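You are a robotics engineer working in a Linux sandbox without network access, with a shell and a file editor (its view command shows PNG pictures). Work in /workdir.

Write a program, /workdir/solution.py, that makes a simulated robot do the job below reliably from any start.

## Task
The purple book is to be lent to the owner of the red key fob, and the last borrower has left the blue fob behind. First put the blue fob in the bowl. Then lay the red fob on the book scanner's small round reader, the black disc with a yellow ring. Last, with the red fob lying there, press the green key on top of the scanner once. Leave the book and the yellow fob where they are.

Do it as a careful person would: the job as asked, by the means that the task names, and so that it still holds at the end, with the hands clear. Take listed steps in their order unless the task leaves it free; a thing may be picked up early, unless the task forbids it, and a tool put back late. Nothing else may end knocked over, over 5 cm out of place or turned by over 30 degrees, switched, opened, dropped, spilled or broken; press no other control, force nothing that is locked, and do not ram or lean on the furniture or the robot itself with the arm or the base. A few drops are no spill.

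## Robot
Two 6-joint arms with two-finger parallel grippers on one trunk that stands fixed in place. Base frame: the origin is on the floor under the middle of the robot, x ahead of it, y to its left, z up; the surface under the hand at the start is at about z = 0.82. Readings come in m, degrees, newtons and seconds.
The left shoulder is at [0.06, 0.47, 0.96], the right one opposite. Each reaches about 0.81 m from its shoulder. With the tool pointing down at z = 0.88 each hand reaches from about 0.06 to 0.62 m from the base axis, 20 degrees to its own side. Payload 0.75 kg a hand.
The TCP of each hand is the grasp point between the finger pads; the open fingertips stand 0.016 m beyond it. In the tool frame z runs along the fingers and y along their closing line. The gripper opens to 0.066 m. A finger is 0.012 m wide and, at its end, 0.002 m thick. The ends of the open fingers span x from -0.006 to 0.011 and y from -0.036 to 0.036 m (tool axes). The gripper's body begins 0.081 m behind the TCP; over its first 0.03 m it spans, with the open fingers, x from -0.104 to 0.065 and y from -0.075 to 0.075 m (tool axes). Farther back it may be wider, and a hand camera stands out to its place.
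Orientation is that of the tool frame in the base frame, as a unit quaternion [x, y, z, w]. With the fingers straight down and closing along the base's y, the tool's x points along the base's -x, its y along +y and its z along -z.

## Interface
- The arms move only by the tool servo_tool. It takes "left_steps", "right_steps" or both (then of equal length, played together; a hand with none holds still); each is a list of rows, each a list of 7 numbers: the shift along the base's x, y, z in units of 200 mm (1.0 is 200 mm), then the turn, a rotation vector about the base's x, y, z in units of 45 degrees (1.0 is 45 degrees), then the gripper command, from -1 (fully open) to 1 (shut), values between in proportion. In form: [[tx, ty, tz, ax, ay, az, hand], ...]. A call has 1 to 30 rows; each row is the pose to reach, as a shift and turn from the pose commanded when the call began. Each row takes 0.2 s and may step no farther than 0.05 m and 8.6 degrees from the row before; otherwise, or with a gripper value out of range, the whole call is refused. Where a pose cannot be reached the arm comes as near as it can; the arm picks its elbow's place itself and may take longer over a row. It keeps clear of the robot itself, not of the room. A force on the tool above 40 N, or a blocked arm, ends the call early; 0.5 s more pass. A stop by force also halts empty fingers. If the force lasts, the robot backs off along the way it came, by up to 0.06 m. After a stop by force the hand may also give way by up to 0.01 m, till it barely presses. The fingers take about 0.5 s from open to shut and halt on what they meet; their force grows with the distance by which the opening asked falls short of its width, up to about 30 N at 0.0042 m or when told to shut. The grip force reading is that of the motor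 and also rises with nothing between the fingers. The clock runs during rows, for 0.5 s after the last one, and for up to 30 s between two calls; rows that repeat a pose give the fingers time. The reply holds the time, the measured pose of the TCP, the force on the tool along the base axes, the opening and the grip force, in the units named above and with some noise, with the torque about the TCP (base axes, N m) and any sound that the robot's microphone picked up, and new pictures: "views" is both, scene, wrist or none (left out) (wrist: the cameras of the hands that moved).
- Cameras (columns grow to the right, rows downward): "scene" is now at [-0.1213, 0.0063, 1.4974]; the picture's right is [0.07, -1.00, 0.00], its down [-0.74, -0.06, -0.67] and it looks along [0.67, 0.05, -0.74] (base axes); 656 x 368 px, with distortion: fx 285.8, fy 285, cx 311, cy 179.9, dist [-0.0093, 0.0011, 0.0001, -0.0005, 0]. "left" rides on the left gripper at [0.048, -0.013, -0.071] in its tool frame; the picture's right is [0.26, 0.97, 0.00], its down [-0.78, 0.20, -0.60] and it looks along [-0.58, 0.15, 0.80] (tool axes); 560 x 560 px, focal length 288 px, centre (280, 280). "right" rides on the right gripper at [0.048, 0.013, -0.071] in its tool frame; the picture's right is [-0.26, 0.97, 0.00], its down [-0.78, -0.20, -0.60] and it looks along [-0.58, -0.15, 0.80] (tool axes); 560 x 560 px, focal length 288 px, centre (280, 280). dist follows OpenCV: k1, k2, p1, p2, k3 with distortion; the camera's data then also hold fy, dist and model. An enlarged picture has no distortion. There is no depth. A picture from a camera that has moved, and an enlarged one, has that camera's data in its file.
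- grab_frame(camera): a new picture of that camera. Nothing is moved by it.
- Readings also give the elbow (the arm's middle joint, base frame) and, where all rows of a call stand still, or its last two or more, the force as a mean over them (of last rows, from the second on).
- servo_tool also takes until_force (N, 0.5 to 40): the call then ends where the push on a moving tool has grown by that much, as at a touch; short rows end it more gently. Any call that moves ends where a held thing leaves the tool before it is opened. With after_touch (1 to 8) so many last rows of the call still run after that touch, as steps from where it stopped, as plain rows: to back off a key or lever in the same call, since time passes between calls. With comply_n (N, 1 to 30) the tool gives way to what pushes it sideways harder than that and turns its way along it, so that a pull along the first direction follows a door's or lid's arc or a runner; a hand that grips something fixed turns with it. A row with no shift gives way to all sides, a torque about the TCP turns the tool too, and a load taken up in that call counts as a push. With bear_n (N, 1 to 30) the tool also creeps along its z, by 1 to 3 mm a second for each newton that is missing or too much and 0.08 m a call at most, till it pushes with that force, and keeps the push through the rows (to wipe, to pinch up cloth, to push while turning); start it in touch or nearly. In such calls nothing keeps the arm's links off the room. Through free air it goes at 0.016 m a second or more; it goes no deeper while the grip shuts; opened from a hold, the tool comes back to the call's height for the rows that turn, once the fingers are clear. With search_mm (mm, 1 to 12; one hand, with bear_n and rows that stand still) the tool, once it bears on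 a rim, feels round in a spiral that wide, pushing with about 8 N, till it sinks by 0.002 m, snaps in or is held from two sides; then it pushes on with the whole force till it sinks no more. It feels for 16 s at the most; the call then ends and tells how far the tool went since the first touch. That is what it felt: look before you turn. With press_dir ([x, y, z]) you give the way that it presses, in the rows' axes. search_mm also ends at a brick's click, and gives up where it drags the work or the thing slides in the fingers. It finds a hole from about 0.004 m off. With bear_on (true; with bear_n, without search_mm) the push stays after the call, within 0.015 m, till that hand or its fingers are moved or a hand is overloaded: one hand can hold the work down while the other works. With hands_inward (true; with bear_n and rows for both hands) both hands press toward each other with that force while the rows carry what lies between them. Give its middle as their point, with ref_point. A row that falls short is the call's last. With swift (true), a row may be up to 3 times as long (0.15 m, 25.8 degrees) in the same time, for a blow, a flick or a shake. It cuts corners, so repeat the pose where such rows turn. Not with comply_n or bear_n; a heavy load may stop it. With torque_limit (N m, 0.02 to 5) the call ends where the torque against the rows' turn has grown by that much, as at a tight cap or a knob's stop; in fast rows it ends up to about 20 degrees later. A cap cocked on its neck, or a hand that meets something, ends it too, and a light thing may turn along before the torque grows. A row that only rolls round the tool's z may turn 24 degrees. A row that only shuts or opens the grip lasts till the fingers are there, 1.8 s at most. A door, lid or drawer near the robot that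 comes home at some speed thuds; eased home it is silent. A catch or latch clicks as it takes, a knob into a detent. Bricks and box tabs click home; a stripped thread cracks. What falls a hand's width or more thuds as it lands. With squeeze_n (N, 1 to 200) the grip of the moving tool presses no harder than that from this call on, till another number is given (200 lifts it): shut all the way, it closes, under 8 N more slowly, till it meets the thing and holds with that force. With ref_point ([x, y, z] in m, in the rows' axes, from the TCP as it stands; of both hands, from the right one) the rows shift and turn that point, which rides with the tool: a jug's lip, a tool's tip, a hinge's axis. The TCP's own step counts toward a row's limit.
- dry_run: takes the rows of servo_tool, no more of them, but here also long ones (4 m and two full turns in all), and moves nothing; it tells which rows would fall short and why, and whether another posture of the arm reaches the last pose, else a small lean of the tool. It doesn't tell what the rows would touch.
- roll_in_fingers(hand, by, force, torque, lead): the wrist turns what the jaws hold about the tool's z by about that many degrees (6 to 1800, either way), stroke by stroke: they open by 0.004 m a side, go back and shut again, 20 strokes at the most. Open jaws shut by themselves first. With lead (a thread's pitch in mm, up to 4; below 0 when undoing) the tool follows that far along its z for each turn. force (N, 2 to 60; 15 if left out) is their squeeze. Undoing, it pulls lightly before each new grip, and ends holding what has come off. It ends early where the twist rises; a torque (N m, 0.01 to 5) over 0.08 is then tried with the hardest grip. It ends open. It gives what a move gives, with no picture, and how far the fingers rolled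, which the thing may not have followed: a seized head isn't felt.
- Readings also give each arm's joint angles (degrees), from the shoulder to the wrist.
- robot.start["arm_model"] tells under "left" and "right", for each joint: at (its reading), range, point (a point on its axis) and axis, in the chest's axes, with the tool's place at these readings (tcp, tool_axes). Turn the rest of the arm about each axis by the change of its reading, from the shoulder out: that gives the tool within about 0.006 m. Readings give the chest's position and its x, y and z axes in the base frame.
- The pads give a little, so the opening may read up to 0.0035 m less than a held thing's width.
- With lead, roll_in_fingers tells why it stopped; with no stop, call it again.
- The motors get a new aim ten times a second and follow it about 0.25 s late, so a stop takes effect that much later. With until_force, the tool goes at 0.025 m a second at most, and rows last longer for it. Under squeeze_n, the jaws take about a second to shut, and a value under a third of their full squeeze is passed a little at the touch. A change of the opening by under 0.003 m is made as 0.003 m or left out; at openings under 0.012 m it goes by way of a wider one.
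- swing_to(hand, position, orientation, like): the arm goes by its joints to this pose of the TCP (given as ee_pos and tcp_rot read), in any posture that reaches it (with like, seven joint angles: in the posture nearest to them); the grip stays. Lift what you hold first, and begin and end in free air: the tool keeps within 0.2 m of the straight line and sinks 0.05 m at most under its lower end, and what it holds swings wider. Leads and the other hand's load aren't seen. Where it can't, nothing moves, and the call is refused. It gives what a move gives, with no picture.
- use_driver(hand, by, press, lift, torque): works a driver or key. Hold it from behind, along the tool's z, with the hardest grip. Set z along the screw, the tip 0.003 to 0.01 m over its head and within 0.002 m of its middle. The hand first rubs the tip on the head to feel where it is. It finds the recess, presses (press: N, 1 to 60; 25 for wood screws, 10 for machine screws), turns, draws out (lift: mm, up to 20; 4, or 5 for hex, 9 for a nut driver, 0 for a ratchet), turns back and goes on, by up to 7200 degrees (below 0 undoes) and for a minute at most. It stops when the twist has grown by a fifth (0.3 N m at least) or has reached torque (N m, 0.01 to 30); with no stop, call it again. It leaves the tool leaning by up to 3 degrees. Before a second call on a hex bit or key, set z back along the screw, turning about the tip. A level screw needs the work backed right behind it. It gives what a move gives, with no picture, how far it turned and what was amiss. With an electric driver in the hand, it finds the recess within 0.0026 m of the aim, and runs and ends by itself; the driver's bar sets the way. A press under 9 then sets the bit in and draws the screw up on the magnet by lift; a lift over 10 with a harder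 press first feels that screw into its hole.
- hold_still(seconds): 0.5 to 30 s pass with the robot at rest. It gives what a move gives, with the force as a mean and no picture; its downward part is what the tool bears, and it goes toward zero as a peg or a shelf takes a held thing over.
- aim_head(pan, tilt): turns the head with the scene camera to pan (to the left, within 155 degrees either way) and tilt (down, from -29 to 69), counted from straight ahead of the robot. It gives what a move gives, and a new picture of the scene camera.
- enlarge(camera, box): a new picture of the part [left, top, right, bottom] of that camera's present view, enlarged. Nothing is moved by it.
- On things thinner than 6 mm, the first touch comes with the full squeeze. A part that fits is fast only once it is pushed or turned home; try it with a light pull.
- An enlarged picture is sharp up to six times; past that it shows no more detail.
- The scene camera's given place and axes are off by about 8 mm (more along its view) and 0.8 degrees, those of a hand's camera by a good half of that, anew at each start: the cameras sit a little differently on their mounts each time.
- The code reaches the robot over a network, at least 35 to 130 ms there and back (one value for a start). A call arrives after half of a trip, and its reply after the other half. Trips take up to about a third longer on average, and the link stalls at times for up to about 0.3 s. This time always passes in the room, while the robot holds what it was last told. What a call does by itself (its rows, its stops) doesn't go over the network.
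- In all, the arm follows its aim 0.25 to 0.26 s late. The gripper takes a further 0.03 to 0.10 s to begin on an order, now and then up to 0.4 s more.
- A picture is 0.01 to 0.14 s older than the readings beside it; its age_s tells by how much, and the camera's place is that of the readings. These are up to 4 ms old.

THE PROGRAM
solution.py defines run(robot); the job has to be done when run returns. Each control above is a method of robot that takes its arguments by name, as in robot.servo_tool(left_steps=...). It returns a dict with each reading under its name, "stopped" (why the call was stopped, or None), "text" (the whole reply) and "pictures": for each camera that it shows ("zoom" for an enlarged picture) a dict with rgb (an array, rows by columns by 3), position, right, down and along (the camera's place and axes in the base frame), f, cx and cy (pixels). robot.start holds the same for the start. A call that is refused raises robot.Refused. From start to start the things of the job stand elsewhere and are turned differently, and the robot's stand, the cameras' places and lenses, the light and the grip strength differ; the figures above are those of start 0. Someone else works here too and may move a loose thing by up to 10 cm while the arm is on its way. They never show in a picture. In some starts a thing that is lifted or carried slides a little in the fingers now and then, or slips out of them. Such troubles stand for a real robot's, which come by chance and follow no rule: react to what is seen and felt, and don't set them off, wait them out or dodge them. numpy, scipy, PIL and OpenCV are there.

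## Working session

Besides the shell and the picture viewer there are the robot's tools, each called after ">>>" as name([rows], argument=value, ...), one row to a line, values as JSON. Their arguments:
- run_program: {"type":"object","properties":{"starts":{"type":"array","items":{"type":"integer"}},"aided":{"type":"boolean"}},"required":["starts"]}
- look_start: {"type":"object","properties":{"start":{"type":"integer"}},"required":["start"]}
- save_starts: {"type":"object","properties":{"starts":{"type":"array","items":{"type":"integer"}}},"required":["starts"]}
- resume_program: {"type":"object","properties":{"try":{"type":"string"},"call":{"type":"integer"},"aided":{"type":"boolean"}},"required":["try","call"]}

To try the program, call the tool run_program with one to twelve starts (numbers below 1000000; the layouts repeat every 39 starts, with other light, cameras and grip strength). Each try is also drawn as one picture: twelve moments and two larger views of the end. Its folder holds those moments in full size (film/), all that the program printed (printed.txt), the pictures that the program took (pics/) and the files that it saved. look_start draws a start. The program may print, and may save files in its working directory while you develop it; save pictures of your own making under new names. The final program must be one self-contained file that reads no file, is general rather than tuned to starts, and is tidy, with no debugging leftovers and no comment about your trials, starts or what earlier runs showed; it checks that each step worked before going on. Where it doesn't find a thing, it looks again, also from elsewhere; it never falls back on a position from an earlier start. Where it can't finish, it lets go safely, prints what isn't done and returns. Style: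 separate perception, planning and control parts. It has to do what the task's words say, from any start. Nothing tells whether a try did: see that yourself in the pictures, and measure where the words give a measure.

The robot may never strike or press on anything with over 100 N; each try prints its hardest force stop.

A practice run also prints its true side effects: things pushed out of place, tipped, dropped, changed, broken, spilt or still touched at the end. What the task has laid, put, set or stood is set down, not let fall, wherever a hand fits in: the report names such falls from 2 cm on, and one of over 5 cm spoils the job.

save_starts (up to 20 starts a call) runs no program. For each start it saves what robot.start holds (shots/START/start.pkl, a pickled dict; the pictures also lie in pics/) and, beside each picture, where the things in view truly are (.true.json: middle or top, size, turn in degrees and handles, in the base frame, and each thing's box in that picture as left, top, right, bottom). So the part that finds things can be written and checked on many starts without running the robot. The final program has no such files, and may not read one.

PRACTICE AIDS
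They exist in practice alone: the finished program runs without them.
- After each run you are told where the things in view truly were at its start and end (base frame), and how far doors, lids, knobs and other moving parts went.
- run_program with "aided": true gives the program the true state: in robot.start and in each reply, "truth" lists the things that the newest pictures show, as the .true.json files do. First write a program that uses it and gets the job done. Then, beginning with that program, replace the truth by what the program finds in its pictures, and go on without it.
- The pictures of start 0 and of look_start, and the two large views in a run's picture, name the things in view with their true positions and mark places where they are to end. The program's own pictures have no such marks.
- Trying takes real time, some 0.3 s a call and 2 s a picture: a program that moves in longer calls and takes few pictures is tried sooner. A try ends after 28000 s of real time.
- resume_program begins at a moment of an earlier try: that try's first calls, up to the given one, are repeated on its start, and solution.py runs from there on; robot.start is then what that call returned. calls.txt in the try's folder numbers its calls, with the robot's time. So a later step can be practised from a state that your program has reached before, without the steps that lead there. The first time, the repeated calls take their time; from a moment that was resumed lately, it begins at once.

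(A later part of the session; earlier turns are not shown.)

```bash
cd /workdir; cat dev/p2_planning.py dev/p3_arm.py
```

```text
# -------------------------------------------------------------------- planning

SHOULDER = {"left": np.array([0.06, 0.47, 0.96]), "right": np.array([0.06, -0.47, 0.96])}
MIRROR = {"left": -1, "right": 1}
UPPER_ARM, FOREARM, HAND, ELBOW_CRANK = 0.3059, 0.3000, 0.1998, 11.23
JOINT_LOW = np.array([-170, -100, 38, -150, 18, -168])
JOINT_HIGH = np.array([170, 66, 172, 150, 120, 168])


def forward_kinematics(side, joints):
    """Place and rotation of the TCP."""
    waist, shoulder, elbow, forearm_roll, wrist, hand_roll = joints
    plane = about_z(MIRROR[side] * waist)
    upper, fore = plane @ about_y(shoulder + ELBOW_CRANK), plane @ about_y(shoulder + elbow)
    tool = fore @ about_z(MIRROR[side] * forearm_roll) @ about_y(wrist) @ about_z(MIRROR[side] * hand_roll)
    return SHOULDER[side] + UPPER_ARM * upper[:, 2] + FOREARM * fore[:, 2] + HAND * tool[:, 2], tool


def inverse_kinematics(side, tcp, rotation):
    """Elbow-up joint angles for a pose of the TCP, or None beyond the arm's reach."""
    wrist = tcp - HAND * rotation[:, 2] - SHOULDER[side]
    cos_bend = (wrist @ wrist - UPPER_ARM ** 2 - FOREARM ** 2) / (2 * UPPER_ARM * FOREARM)
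    if abs(cos_bend) >= 1:
        return None
    bend = np.arccos(cos_bend)
    upper = (np.arctan2(np.hypot(wrist[0], wrist[1]), wrist[2])
             - np.arctan2(FOREARM * np.sin(bend), UPPER_ARM + FOREARM * cos_bend))
    local = (about_z(bearing(wrist)) @ about_y(np.degrees(upper + bend))).T @ rotation
    return np.array([MIRROR[side] * bearing(wrist),
                     np.degrees(upper) - ELBOW_CRANK,
                     np.degrees(bend) + ELBOW_CRANK,
                     MIRROR[side] * bearing(local[:, 2]),
                     np.degrees(np.arccos(np.clip(local[2, 2], -1, 1))),
                     MIRROR[side] * bearing([-local[2, 0], local[2, 1]])])


def leaning(heading, lean):
    """Fingers down and leaning toward a heading, closing level, with the camera on top."""
    return about_z(heading) @ about_y(180 - lean) @ about_z(180)


TIP = np.array([TIP_BACK_X, 0.0, TIP_Z])   # between the lowest corners of the leaning fingertips


def joints_for(side, tip, rotation):
    return inverse_kinematics(side, tip - rotation @ TIP, rotation)


def eased_joints_for(side, tip, rotation):
    """Like joints_for, with the hand leaned outward where the elbow would else be too straight."""
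    outward = about_z(bearing(tip - SHOULDER[side]))
    for lean in range(0, 21):
        joints = joints_for(side, tip, outward @ about_y(-lean) @ outward.T @ rotation)
        if joints is not None and joints[2] > JOINT_LOW[2]:
            return joints
    return None


def tip_pose(side, joints):
    tcp, rotation = forward_kinematics(side, joints)
    return tcp + rotation @ TIP, rotation


def within_limits(joints):
    return joints is not None and bool(np.all((joints > JOINT_LOW) & (joints < JOINT_HIGH)))


def straight_path(side, start, goal):
    """Joint angles that take the fingertips along a straight line while the hand turns."""
    (tip_a, rotation_a), (tip_b, rotation_b) = tip_pose(side, start), tip_pose(side, goal)
    count = int(max(np.linalg.norm(tip_b - tip_a) / 0.025, np.max(abs(goal - start)) / 6)) + 1
    path = []
    for share in np.arange(1, count + 1) / count:
        joints = start + share * (goal - start)
        tip, rotation = tip_pose(side, joints)
        on_line = joints_for(side, tip_a + share * (tip_b - tip_a), rotation)
        if on_line is not None and np.max(abs(on_line - joints)) < 30 and abs(on_line[5]) < 172:
            joints = on_line
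        path.append(joints)
    return path


def box_points(xs, ys, zs):
    ticks = [np.linspace(a, b, int(abs(b - a) / 0.012) + 2) for a, b in (xs, ys, zs)]
    return np.stack(np.meshgrid(*ticks), axis=-1).reshape(-1, 3)


HAND_BODY = np.vstack([box_points((-0.024, 0.024), (-0.075, 0.075), (-0.081, -0.110)),   # rail
                       box_points((-0.104, -0.055), (-0.023, 0.023), (-0.092, -0.130)),  # housing
                       box_points((0.036, 0.062), (-0.025, 0.025), (-0.058, -0.081))])   # camera


def finger_points(opening):
    """Points on the edges of both fingers (tool frame)."""
    points = []
    for back in (0.0, 0.006, 0.014, 0.025, 0.040, 0.055, 0.070, 0.085):
        for x in (TIP_BACK_X - 0.21 * back, TIP_FRONT_X + 0.28 * min(back, 0.06)):
            for y in (opening / 2, opening / 2 + 0.002 + 0.3 * back):
                points += [[x, y, TIP_Z - back], [x, -y, TIP_Z - back]]
    return np.array(points)


class Desk:
    """What is known of the things on the desk, as a map of heights."""

    def __init__(self):
        self.things = {}

    def top(self, shape):
        return self.things[shape].top

    def note(self, shape, sighting):
        """Enter a thing, at the height that it must have in that place."""
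        level = {RING: READER_Z, GREEN_KEY: KEY_Z, BOWL: BOWL_RIM_Z}.get(shape)
        if level is None:
            level = self.support_under(sighting.top) + FOB_HEIGHT
        self.things[shape] = replace(sighting, top=np.append(sighting.top[:2], level))

    def align(self, shape, sighting):
        """Shift the whole map so that a fixed thing lies where a hand sees it."""
        offset = (sighting.top - self.top(shape)) * [1, 1, 0]
        self.things = {k: replace(s, top=s.top + offset) for k, s in self.things.items()}

    def take_in(self, view):
        """Add the things that are not yet on the map and that a wide view shows."""
        if RING not in self.things:
            scanner = find_scanner(view)
            if scanner is None:
                return
            self.note(RING, scanner[0])
            self.note(GREEN_KEY, scanner[1])
        for shape in (BOWL,) + FOBS:
            if shape in self.things:
                continue
            level = BOWL_RIM_Z if shape is BOWL else DESK_Z + FOB_HEIGHT
            for sighting in find_at_level(view, shape, level, DESK_MIDDLE, DESK_RADIUS):
                if sighting.support > 0.6 and not self.is_blue_key(view, sighting):
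                    self.note(shape, sighting if shape is BOWL else self.resting(view, sighting))
                    break

    def is_blue_key(self, view, sighting):
        return apart(view.along_ray(sighting.top, KEY_Z), self.on_scanner(BLUE_KEY_FROM_READER)) < 0.02

    def resting(self, view, fob):
        """A fob moved along its line of sight onto the surface that it lies on."""
        for surface in (READER_Z, BOWL_FLOOR_Z):
            top = view.along_ray(fob.top, surface + FOB_HEIGHT)
            if abs(self.support_under(top) - surface) < 0.004:
                return replace(fob, top=top)
        return fob

    @property
    def scanner_axes(self):
        return about_z(bearing(self.top(GREEN_KEY) - self.top(RING)) - bearing(KEY_FROM_READER))

    def on_scanner(self, offset):
        return self.top(RING) + self.scanner_axes @ offset

    def height(self, points, margin, ignore=(), under_rim=False):
        """Height of whatever stands within a margin of the points, which may be under the bowl's rim."""
        heights = np.full(len(points), DESK_Z)
        if RING in self.things:
            x, y, _ = ((points - self.top(RING)) @ self.scanner_axes).T
            for x0, x1, y0, y1, top in SCANNER_BLOCKS:
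                inside = (x > x0 - margin) & (x < x1 + margin) & (y > y0 - margin) & (y < y1 + margin)
                heights[inside] = np.maximum(heights[inside], DESK_Z + top)
        for shape, sighting in self.things.items():
            if shape in ignore or shape is GREEN_KEY:
                continue
            away = np.hypot(*(points - sighting.top)[:, :2].T)
            radius = READER_RADIUS if shape is RING else shape.long + 0.002
            top = np.full(len(points), sighting.top[2])
            if shape is BOWL:
                wall = ramp(away + margin, BOWL_FLOOR_RADIUS, BOWL.long - 0.003) ** 1.6
                top = BOWL_FLOOR_Z + wall * BOWL_DEPTH
                if under_rim:
                    bulge = ramp(points[:, 2], DESK_Z, BOWL_RIM_Z) ** 0.7
                    radius = BOWL_FOOT_RADIUS + bulge * (radius - BOWL_FOOT_RADIUS)
            heights = np.where(away < radius + margin, np.maximum(heights, top), heights)
        return heights

    def support_under(self, place):
        """Height of the surface that a fob at this place lies on."""
        return self.height(place[None], 0.0, ignore=FOBS, under_rim=True)[0]

    def slant_at(self, place):
        """How far the hand backs off for each bit of rise, to come out from under the bowl's rim."""
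        away = apart(place, self.top(BOWL))
        if away < BOWL_FOOT_RADIUS + 0.01:
            return np.zeros(3)
        return (place - self.top(BOWL)) * [1, 1, 0] / away * max(0.0, BOWL.long + 0.035 - away) / 0.05

    def lies_within(self, fob, shape, distance):
        return (fob in self.things and shape in self.things
                and apart(self.top(fob), self.top(shape)) < distance)

    @property
    def blue_in_bowl(self):
        return self.lies_within(BLUE_FOB, BOWL, BOWL_FOOT_RADIUS + 0.01)

    @property
    def red_on_reader(self):
        return self.lies_within(RED_FOB, RING, 0.011)

    def crowding(self, place, approach, ignore):
        """How near the hand comes to things: 0 when it has room, 1 or more when it would touch."""
        fingers, body = (approach.tip(place) + (points - TIP) @ approach.rotation.T
                         for points in (finger_points(approach.opening), HAND_BODY))
        crowding = 0.0
        for margin, weight in ((0.001, 1.0), (0.006, 0.3), (0.012, 0.1)):
            depth = max(np.max(self.height(fingers, margin, ignore, any(approach.slant)) - fingers[:, 2]) - 0.002,
                        np.max(self.height(body, 1.5 * margin, ignore) - body[:, 2]) + margin)
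            if depth > 0:
                crowding += weight * (1 + depth / 0.02)
        return crowding

    def path_is_clear(self, side, path, opening):
        """Whether the hand, and a fob in it, pass well over everything."""
        fob = TIP + box_points((-0.02, 0.025), (-0.02, 0.02), (-0.01, 0.005))
        hand = np.vstack([finger_points(opening), HAND_BODY, fob])
        for joints in path:
            tcp, rotation = forward_kinematics(side, joints)
            points = tcp + hand @ rotation.T
            if np.min(points[:, 2] - self.height(points, 0.025)) < 0.015:
                return False
        return True


def raised(side, joints, height):
    """The posture with the hand lifted toward a height, as far as the arm reaches."""
    tip, rotation = tip_pose(side, joints)
    for z in np.arange(height, tip[2], -0.01):
        higher = eased_joints_for(side, np.append(tip[:2], z), rotation)
        if within_limits(higher) and abs(higher[5] - joints[5]) < 90:
            return higher
    return joints


def plan_route(side, desk, start, goal, opening):
    """From one posture to another: up, across as low as is safe, and down."""
    for height in np.arange(DESK_Z + 0.04, DESK_Z + 0.31, 0.015):
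        first, last = raised(side, start, height), raised(side, goal, height)
        across = straight_path(side, first, last)
        if desk.path_is_clear(side, [first] + across, opening):
            break
    return straight_path(side, start, first) + across + straight_path(side, last, goal)


@dataclass(frozen=True)
class Approach:
    """How the hand comes down onto a place."""
    heading: float
    lean: float
    opening: float
    cost: float
    forward: float = 0.0    # where the fingertips end, counted from the place
    lift: float = 0.0
    slant: tuple = (0.0, 0.0, 0.0)

    @property
    def rotation(self):
        return leaning(self.heading, self.lean)

    def tip(self, place, height=0.0):
        """Where the fingertips are at a height over the end of their way."""
        return place + about_z(self.heading) @ [self.forward, 0, self.lift] + height * (UP + self.slant)


HOVER = 0.09            # height over a surface from which the hand takes its first look
GRIP_AHEAD = 0.0025     # a held fob's middle lies this far ahead of the fingertips
RELEASE_GAP = 0.010     # the fingers open by this much to let go
MOST_CROWDING = 2.5     # the hand may brush a thing, but not come down on it
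USUAL_LEAN = 20
LEANS = range(10, 50, 5)
HEADINGS = range(-180, 180, 10)


def posture_cost(side, place, approach, present):
    """How awkward the way down onto a place is for the arm, or None if it is out of reach."""
    low = joints_for(side, approach.tip(place), approach.rotation)
    high = low if low is None else eased_joints_for(side, approach.tip(place, HOVER), approach.rotation)
    if not (within_limits(low) and within_limits(high)) or abs(low[5] - high[5]) > 60:
        return None
    stretched = max(0.0, 62 - low[2]) / 12
    straight_wrist = max(0.0, 35 - low[4]) / 15
    return stretched ** 2 + straight_wrist ** 2 + abs(high[5] - present[5]) / 300


def best_approach(side, desk, place, options, present, ignore=()):
    """The option that suits the arm best and leaves the hand the most room."""
    reachable = []
    for option in options:
        posture = posture_cost(side, place, option, present)
        if posture is not None:
            reachable.append(replace(option, cost=option.cost + posture))
    best = None
    for option in sorted(reachable, key=lambda a: a.cost):
        if best is not None and option.cost >= best.cost:
            break
        crowding = desk.crowding(place, option, ignore)
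        cost = option.cost + 6 * crowding
        if crowding < MOST_CROWDING and (best is None or cost < best.cost):
            best = replace(option, cost=cost)
    if best is None:
        raise Setback(f"the {side} hand cannot get at {np.round(place, 2)}")
    return best


def plan_grip(side, desk, shape, present, wanted_lean):
    """Grip a fob across one of its axes, the short one if possible."""
    fob = desk.things[shape]
    skews = (0, 5, -5, 10, -10, 20, -20, 30, -30, 45)
    slant, options = tuple(desk.slant_at(fob.top)), []
    for quarter, skew, lean, gap in product(range(4), skews, LEANS, (0.010, 0.005)):
        turn = np.radians(90 * quarter + skew)
        width = 2 * np.hypot(shape.short * np.cos(turn), shape.long * np.sin(turn))
        cost = (1.5 * (quarter % 2) + abs(skew / 15) ** 1.5 + ((lean - wanted_lean) / 12) ** 2
                + (0.010 - gap) * 200)
        options.append(Approach(fob.yaw + np.degrees(turn), lean, min(width + 2 * gap, 0.060),
                                cost, forward=-GRIP_AHEAD, slant=slant))
    return best_approach(side, desk, fob.top - FOB_HEIGHT * UP, options, present, ignore=(shape,))


def plan_laying(side, desk, present, opening, grip_lean):
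    """Lay a held fob flat on the reader, with about the lean that it was gripped with."""
    options = [Approach(heading, lean, opening, ((lean - grip_lean) / 12) ** 2, forward=-GRIP_AHEAD)
               for heading, lean in product(HEADINGS, LEANS)]
    return best_approach(side, desk, desk.top(RING), options, present, ignore=(RED_FOB,))


def plan_into_bowl(side, desk, present, opening, grip_lean):
    """Reach into the bowl, down to its floor if the hand fits in."""
    options = [Approach(heading, lean, opening, ((lean - grip_lean) / 15) ** 2 + lift * 300, forward, lift)
               for heading, lean, forward, lift
               in product(HEADINGS, LEANS, (-GRIP_AHEAD, 0.006), (0.0, 0.005, 0.010, 0.016))]
    floor = np.append(desk.top(BOWL)[:2], BOWL_FLOOR_Z)
    return best_approach(side, desk, floor, options, present, ignore=(BLUE_FOB,))


def plan_press(side, desk, present):
    """Come down on the green key with shut fingers."""
    options = [Approach(heading, lean, 0.0, ((lean - USUAL_LEAN) / 20) ** 2, forward=-0.002)
               for heading, lean in product(HEADINGS, LEANS)]
    return best_approach(side, desk, desk.top(GREEN_KEY) + 0.005 * UP, options, present)


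# --------------------------------------------------------------------- control


class Head:
    """Takes enlarged pictures of the desk with the scene camera."""

    def __init__(self, robot):
        self.robot = robot
        self.position = np.array(robot.start["pictures"]["scene"]["position"])

    def look_at(self, place, half_width):
        ray = place - self.position
        tilt = np.degrees(np.arctan2(-ray[2], np.hypot(ray[0], ray[1])))
        reply = self.robot.aim_head(pan=float(bearing(ray)), tilt=float(min(tilt, 69)))
        view = View(reply["pictures"]["scene"])
        self.position = view.position
        size = np.array(view.rgb.shape[1::-1])
        half = size / size[0] * view.f * half_width / np.linalg.norm(place - view.position)
        corners = np.clip(view.project(place) + np.outer([-1, 1], half), 0, size)
        reply = self.robot.enlarge(camera="scene", box=corners.round().astype(int).ravel().tolist())
        return View(reply["pictures"]["zoom"])


class Arm:
    """Moves one soft arm by its joint angles, making up for their sag and friction."""

    FRICTION = np.array([0.1, 0.9, 0.35, 0.2, 0.15, 0.2])   # each joint trails its command this far at least
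    STEP = 0.0025                                           # of a hand that feels its way down
    SQUEEZE = 8                                             # newtons; plenty for a fob
    FOB_WIDTHS = (0.024, 0.050)

    def __init__(self, robot, side):
        self.robot, self.side = robot, side
        self.reading = robot.start
        self.command = self.joints
        self.sag = np.zeros(6)
        self.opening = FULL_OPENING
        self.holding = False
        self.clicks = 0
        self.camera_shift, self.camera_roll = np.zeros(3), 0.0
        self.brightest = balanced(robot.start["pictures"][side]["rgb"]).max(axis=2)

    def read(self, name):
        return self.reading[f"{self.side}_{name}"]

    @property
    def tcp(self):
        return np.array(self.read("ee_pos"))

    @property
    def rotation(self):
        return Rotation.from_quat(self.read("tcp_rot")).as_matrix()

    @property
    def tip(self):
        return self.tcp + self.rotation @ TIP

    @property
    def joints(self):
        joints = inverse_kinematics(self.side, self.tcp, self.rotation)
        return np.delete(self.read("joint angles"), 2) if joints is None else joints

    @property
    def push(self):
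        """Upward force on the hand, the joints' friction included."""
        return self.read("contact_force")[2]

    def send(self, commands, **options):
        """Play commanded joint angles as rows of the servo."""
        dense = []
        for last, joints in zip([self.command] + commands, commands):
            (a, turn_a), (b, turn_b) = (forward_kinematics(self.side, q) for q in (last, joints))
            turn = np.degrees(Rotation.from_matrix(turn_b @ turn_a.T).magnitude())
            count = int(max(np.linalg.norm(b - a) / 0.04, turn / 7.5)) + 1
            dense += [last + (joints - last) * (k + 1) / count for k in range(count)]
        grip = float(np.clip(1 - 2 * self.opening / FULL_OPENING, -1, 1))
        for first in range(0, len(dense), 22):
            origin, start = forward_kinematics(self.side, self.command)
            part, rows = dense[first:first + 22], []
            for joints in part:
                tcp, rotation = forward_kinematics(self.side, joints)
                turn = Rotation.from_matrix(rotation @ start.T).as_rotvec(degrees=True)
                rows.append(((tcp - origin) / 0.2).tolist() + (turn / 45).tolist() + [grip])
            self.reading = self.robot.servo_tool(**{f"{self.side}_steps": rows}, **options)
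            self.command = part[-1]
            self.check_reading()

    def check_reading(self):
        """Note what was heard, and break off after a stop or the loss of the held fob."""
        self.clicks += "click" in self.reading["text"]
        stopped = self.reading["stopped"] or ""
        if stopped:
            self.command = self.joints - self.sag
        if self.holding and ("left the tool" in stopped or self.read("width") < self.FOB_WIDTHS[0]):
            self.holding, self.opening = False, self.read("width") + RELEASE_GAP
            raise Setback("the fob slipped out of the fingers")
        if stopped:
            raise Setback(f"the {self.side} arm {stopped}")

    def follow(self, path):
        """Go through joint angles, commanding each joint ahead by what it will trail."""
        reached, way = self.joints, np.zeros(6)
        command, commands = self.command, []
        for goal in path:
            moving = abs(goal - reached) > 0.12
            if moving.any():
                way = np.where(moving, np.sign(goal - reached), way)
                reached = np.where(moving, goal, reached)
                command = np.where(moving, goal - self.sag + way * self.FRICTION, command)
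                commands.append(command)
        self.send(commands + [command])
        self.sag = np.where(way != 0, self.joints - self.command + way * self.FRICTION, self.sag)

    def posture(self, tip, rotation):
        joints = eased_joints_for(self.side, tip, rotation)
        if joints is None:
            raise Setback(f"the {self.side} hand cannot reach {np.round(tip, 2)}")
        joints[5] += 360 * round((self.joints[5] - joints[5]) / 360) * (abs(joints[5]) > JOINT_HIGH[5])
        return joints

    def move(self, tip, rotation, tolerance=None):
        """Take the fingertips straight to a place; correct till they are over it within a tolerance."""
        goal = self.posture(tip, rotation)
        self.follow(straight_path(self.side, self.joints, goal))
        for _ in range(3):
            if tolerance is None or np.linalg.norm((self.tip - tip) * [1, 1, 0.5]) < tolerance:
                break
            self.follow([goal])

    def rise(self, height):
        self.follow(straight_path(self.side, self.joints, raised(self.side, self.joints, height)))

    def step_down(self, depth):
        tcp, rotation = forward_kinematics(self.side, self.command)
        self.send([self.posture(tcp + rotation @ TIP - depth * UP, rotation)] * 2)

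    def touch_down(self, level):
        """Feel the way down to a surface that is expected at a level, and rest lightly on it."""
        heights = [self.tip[2]]
        while heights[-1] > level - 0.007 and len(heights) < 16:
            self.step_down(self.STEP)
            heights.append(self.tip[2])
            stalled = len(heights) > 2 and heights[-3] - heights[-1] < 0.7 * self.STEP
            firm = 7 if heights[-1] < level + 0.004 else 11
            if self.push > (firm if stalled else 15):
                self.step_down(-2 * self.STEP)
                break

    def press(self, level, clicks):
        """Push down in one steady stroke on a key at a level, till one more click has been heard."""
        for _ in range(24):
            self.step_down(0.003)
            if self.clicks > clicks:
                self.step_down(0.003)
                break
            if self.tip[2] < level - 0.010 or self.push > 28:
                break

    def set_fingers(self, opening):
        if opening != self.opening:
            self.opening, self.holding = opening, False
            self.send([self.command] * 4, squeeze_n=self.SQUEEZE)

    def grip(self):
        """Shut the fingers on a fob; they open again if there is none between them."""
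        opening = self.opening
        self.set_fingers(0)
        self.send([self.command] * 2)
        self.holding = self.FOB_WIDTHS[0] < self.read("width") < self.FOB_WIDTHS[1]
        if not self.holding:
            self.set_fingers(opening)
            raise Setback("the fingers missed the fob")

    def look(self):
        """A picture from the hand's camera, at its calibrated place."""
        self.send([self.command], views="wrist")
        picture = self.reading["pictures"][self.side]
        if self.opening == FULL_OPENING:
            view = View(picture)
            self.brightest = np.maximum(self.brightest, view.rgb.max(axis=2))
            self.camera_shift, self.camera_roll = camera_mount_error(
                view, self.tcp, self.rotation, self.read("width"), self.brightest)
        return View(picture, self.rotation @ self.camera_shift, self.camera_roll)
```

```bash
cd /workdir; cat dev/p4_job.py
```

```text
# --------------------------------------------------------------------- the job

PARKED = {"left": (np.array([0.30, 0.42, 1.10]), leaning(20, 20)),
          "right": (np.array([0.32, -0.42, 1.10]), leaning(-30, 20))}
HEAD_LOOKS = (((0, 0, 0), 0.42), ((0.05, 0.12, 0.03), 0.26), ((-0.08, -0.15, 0), 0.28), ((0, 0, 0), 0.60))
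HAND_LOOKS = ((0.45, -0.15, 1.06), (0.30, -0.25, 1.08), (0.36, 0.0, 1.06), (0.52, -0.32, 1.04))
FOB_SEEN_HEIGHT = 0.0055    # a fob's sloping wall makes it look this low
PRINTING_TIME = 6           # seconds from the key to the loan slip
ATTEMPTS = 14
REGRIPS = 3


def foot_of(fob):
    """The spot that a fob lies on, from a sighting by a hand's camera."""
    return fob.top - FOB_SEEN_HEIGHT * UP


class Job:
    def __init__(self, robot):
        self.robot = robot
        self.head = Head(robot)
        self.left, self.right = Arm(robot, "left"), Arm(robot, "right")
        self.desk = Desk()
        self.grip = None            # how the right hand took its fob, and where
        self.taken_at = None
        self.regrips = Counter()    # tries left to set down a fob that the hand has lost, wherever it fell
        self.key_touched = self.key_pressed = False

    def open_steps(self):
        """What is still to do, in its order."""
        blue_done = self.desk.blue_in_bowl and self.regrips[BLUE_FOB] <= 0
        red_done = self.desk.red_on_reader and self.regrips[RED_FOB] <= 0
        steps = (("put the blue fob in the bowl", blue_done, self.put_blue_in_bowl),
                 ("lay the red fob on the reader", red_done, self.lay_red_on_reader),
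                 ("press the green key", self.key_pressed, self.press_key))
        return [(words, action) for words, done, action in steps if not done]

    def work(self):
        """Take the open steps in turn, with a fresh look at the start, after a setback and at the end."""
        look_again = True
        for _ in range(ATTEMPTS):
            try:
                if look_again:
                    self.put_back()
                    self.survey()
                    if not self.open_steps():
                        return
                _, next_step = self.open_steps()[0]
                next_step()
                look_again = not self.open_steps()
            except (Setback, self.robot.Refused) as setback:
                print(f"Setback: {setback}")
                look_again = True

    def finish(self):
        """Leave with empty hands, clear of everything."""
        for action in (self.put_back, self.park_hands):
            try:
                action()
            except (Setback, self.robot.Refused) as setback:
                print(f"Setback: {setback}")

    # Looking

    def survey(self):
        """Map the desk anew. What the head does not find, the right hand looks for from above."""
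        self.park_hands()
        known, desk = self.desk, Desk()
        for view in self.wide_views(desk):
            desk.take_in(view)
            if known.blue_in_bowl and BOWL in desk.things and BLUE_FOB not in desk.things:
                desk.note(BLUE_FOB, desk.things[BOWL])    # hidden by the bowl's wall
            missing = [s.name for s in (RING, BOWL, BLUE_FOB, RED_FOB) if s not in desk.things]
            if not missing:
                self.desk = desk
                return
        raise Setback(f"not found: {', '.join(missing)}")

    def wide_views(self, desk):
        for offset, half_width in HEAD_LOOKS:
            yield self.head.look_at(DESK_MIDDLE + offset, half_width)
        over_bowl = [desk.top(BOWL) + [-0.03, 0, 0.12]] if BOWL in desk.things else []
        for tip in over_bowl + list(np.array(HAND_LOOKS)):
            self.travel(self.right, tip, leaning(0, 35))
            yield self.right.look()

    def sight(self, view, shape, around, radius):
        """The best sighting of a thing near a place, or None."""
        sightings = find(view, shape, around[2], around, radius)
        if shape is BLUE_FOB:
            sightings = [s for s in sightings if not self.desk.is_blue_key(view, s)]
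        return sightings[0] if sightings else None

    def require(self, view, shape, around, radius):
        sighting = self.sight(view, shape, around, radius)
        if sighting is None:
            raise Setback(f"the {shape.name} is not where it was")
        return sighting

    def update_surroundings(self, view, place):
        """Enter the reader and the bowl as the hand sees them, if they are near a place."""
        for shape, enter in ((RING, self.desk.align), (BOWL, self.desk.note)):
            if apart(self.desk.top(shape), place) < shape.long + 0.07:
                sighting = self.sight(view, shape, self.desk.top(shape), 0.04)
                if sighting:
                    enter(shape, sighting)

    def confirm_red_on_reader(self):
        """Make sure that the reader, unless an arm hides it, still bears the red fob."""
        reader = self.desk.top(RING)
        view = self.head.look_at(reader, 0.18)
        rings = find_at_level(view, RING, READER_Z, reader, 0.05)
        fobs = find_at_level(view, RED_FOB, READER_Z + FOB_HEIGHT, reader, 0.05)
        if rings and not (fobs and apart(rings[0].top, fobs[0].top) < 0.015):
            raise Setback("the red fob is no longer on the reader")

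    def slip_is_printed(self):
        self.robot.hold_still(seconds=PRINTING_TIME)
        slip = self.desk.on_scanner(SLIP_FROM_READER)
        return shows_paper(self.head.look_at(slip, 0.2), slip)

    # Moving

    def travel(self, arm, tip, rotation):
        arm.follow(plan_route(arm.side, self.desk, arm.joints, arm.posture(tip, rotation), arm.opening))

    def park(self, arm):
        tip, rotation = PARKED[arm.side]
        if np.linalg.norm(arm.tip - tip) > 0.05:
            arm.rise(DESK_Z + 0.17)
            if not arm.holding:
                arm.set_fingers(FULL_OPENING)
            self.travel(arm, tip, rotation)

    def park_hands(self):
        self.park(self.left)
        self.park(self.right)

    def hover_over_fob(self, shape, wanted_lean):
        """Find a fob from above, wherever nearby it now lies, and line the hand up with it."""
        arm, desk = self.right, self.desk
        approach = plan_grip(arm.side, desk, shape, arm.joints, wanted_lean)
        for _ in range(4):
            self.travel(arm, approach.tip(desk.top(shape), HOVER - FOB_HEIGHT), approach.rotation)
            view = arm.look()
            self.update_surroundings(view, desk.top(shape))
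            fob = self.require(view, shape, desk.top(shape), 0.13)
            desk.note(shape, fob)
            before, approach = approach, plan_grip(arm.side, desk, shape, arm.joints, wanted_lean)
            if (apart(approach.tip(fob.top, HOVER - FOB_HEIGHT), arm.tip) < 0.025
                    and turn_between(before.heading, approach.heading) < 15):
                return fob, approach
        raise Setback(f"the hand did not settle over the {shape.name}")

    def descend_to_fob(self, shape, fob, approach):
        """Bring the open fingers down round a fob, with looks on the way."""
        arm = self.right
        arm.opening = approach.opening
        for height in (0.055, 0.025, 0.014):
            arm.move(approach.tip(foot_of(fob), height), approach.rotation, 0.003)
            seen = self.sight(arm.look(), shape, fob.top, 0.015)
            if seen is None and height < 0.02 and any(approach.slant):
                break    # the bowl's rim is between the camera and the fob
            if seen is None or turn_between(2 * seen.yaw, 2 * fob.yaw) > 30:
                raise Setback(f"the {shape.name} has been moved")
            fob = seen
        arm.move(approach.tip(foot_of(fob)) + 0.004 * UP, approach.rotation)
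        arm.touch_down(foot_of(fob)[2])

    def pick_up(self, shape, wanted_lean):
        arm = self.right
        self.regrips[shape] -= 1
        fob, approach = self.hover_over_fob(shape, wanted_lean)
        back_off = 0.05 * np.array(approach.slant)
        try:
            self.descend_to_fob(shape, fob, approach)
            arm.grip()
            self.grip, self.taken_at, self.regrips[shape] = approach, arm.tip + back_off, REGRIPS
            del self.desk.things[shape]
        finally:
            arm.move(arm.tip + back_off + 0.035 * UP, approach.rotation)

    def release(self, height):
        """Let go of the fob, and lift the open hand to a height."""
        arm = self.right
        arm.set_fingers(arm.read("width") + RELEASE_GAP)
        arm.rise(height)
        arm.set_fingers(FULL_OPENING)

    def put_back(self):
        """Set a fob that is still in the hand down where it came from."""
        arm = self.right
        if arm.holding:
            self.travel(arm, self.taken_at + 0.04 * UP, self.grip.rotation)
            arm.move(self.taken_at + 0.008 * UP, self.grip.rotation, 0.003)
            arm.touch_down(self.taken_at[2])
            self.release(self.taken_at[2] + HOVER)

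    # The three steps

    def put_blue_in_bowl(self):
        arm, desk = self.right, self.desk
        opening = 2 * BLUE_FOB.short + RELEASE_GAP
        self.pick_up(BLUE_FOB, plan_into_bowl(arm.side, desk, arm.joints, opening, USUAL_LEAN).lean)
        for _ in range(4):
            approach = plan_into_bowl(arm.side, desk, arm.joints, arm.read("width") + RELEASE_GAP, self.grip.lean)
            self.travel(arm, approach.tip(desk.top(BOWL), 0.03 - approach.lift), approach.rotation)
            bowl = self.require(arm.look(), BOWL, desk.top(BOWL), 0.13)
            desk.note(BOWL, bowl)
            if apart(approach.tip(bowl.top), arm.tip) < 0.025:
                break
        else:
            raise Setback("the hand did not settle over the bowl")
        floor = bowl.top - BOWL_DEPTH * UP
        arm.move(approach.tip(floor, 0.025), approach.rotation, 0.003)
        if approach.lift:
            arm.move(approach.tip(floor), approach.rotation)
        else:
            arm.move(approach.tip(floor, 0.010), approach.rotation)
            arm.touch_down(floor[2])
        self.regrips[BLUE_FOB] = 0
        self.release(bowl.top[2] + 0.045)

        view = arm.look()
        desk.note(BOWL, self.require(view, BOWL, bowl.top, 0.04))
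        desk.note(BLUE_FOB, self.require(view, BLUE_FOB, floor + FOB_HEIGHT * UP, 0.08))

    def lay_red_on_reader(self):
        arm, desk = self.right, self.desk
        opening = 2 * RED_FOB.short + RELEASE_GAP
        self.pick_up(RED_FOB, plan_laying(arm.side, desk, arm.joints, opening, USUAL_LEAN).lean)
        reader = desk.top(RING)
        approach = plan_laying(arm.side, desk, arm.joints, arm.read("width") + RELEASE_GAP, self.grip.lean)
        self.travel(arm, approach.tip(reader, 0.04), approach.rotation)
        to_tip = approach.tip(reader) - reader
        for height in (0.026, 0.015, 0.011):
            arm.move(reader + to_tip + height * UP, approach.rotation, 0.003)
            view = arm.look()
            fob = self.sight(view, RED_FOB, arm.tip + FOB_SEEN_HEIGHT * UP, 0.025)
            ring = self.sight(view, RING, reader, 0.03)
            if fob:
                to_tip = (arm.tip - fob.top) * [1, 1, 0]
            if ring:
                reader = ring.top
        arm.move(reader + to_tip + 0.006 * UP, approach.rotation)
        arm.touch_down(reader[2])
        self.regrips[RED_FOB] = 0
        self.release(reader[2] + 0.06)

        view = arm.look()
        desk.align(RING, self.require(view, RING, reader, 0.03))
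        desk.note(RED_FOB, self.require(view, RED_FOB, reader + FOB_HEIGHT * UP, 0.08))

    def press_key(self):
        """Press once. A stroke without a click is repeated only if no loan slip has come."""
        arm, desk = self.left, self.desk
        self.park(self.right)
        if self.key_touched and self.slip_is_printed():
            self.key_pressed = True
            return
        approach = plan_press(arm.side, desk, arm.joints)
        key = desk.top(GREEN_KEY)
        self.travel(arm, approach.tip(key, HOVER), approach.rotation)
        key = self.require(arm.look(), GREEN_KEY, key, 0.05).top
        for height in (0.05, 0.025, 0.016):
            arm.move(approach.tip(key, height), approach.rotation, 0.003)
            key = self.require(arm.look(), GREEN_KEY, key, 0.02).top
        arm.set_fingers(0)
        arm.move(approach.tip(key, 0.012), approach.rotation, 0.002)

        self.confirm_red_on_reader()
        clicks, self.key_touched = arm.clicks, True
        try:
            arm.move(approach.tip(key, 0.003), approach.rotation)
            arm.press(key[2], clicks)
        finally:
            self.key_pressed = arm.clicks > clicks
        self.park(arm)


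def run(robot):
    job = Job(robot)
    job.work()
    job.finish()
    for words, _ in job.open_steps():
        print(f"Not done: {words}.")
```

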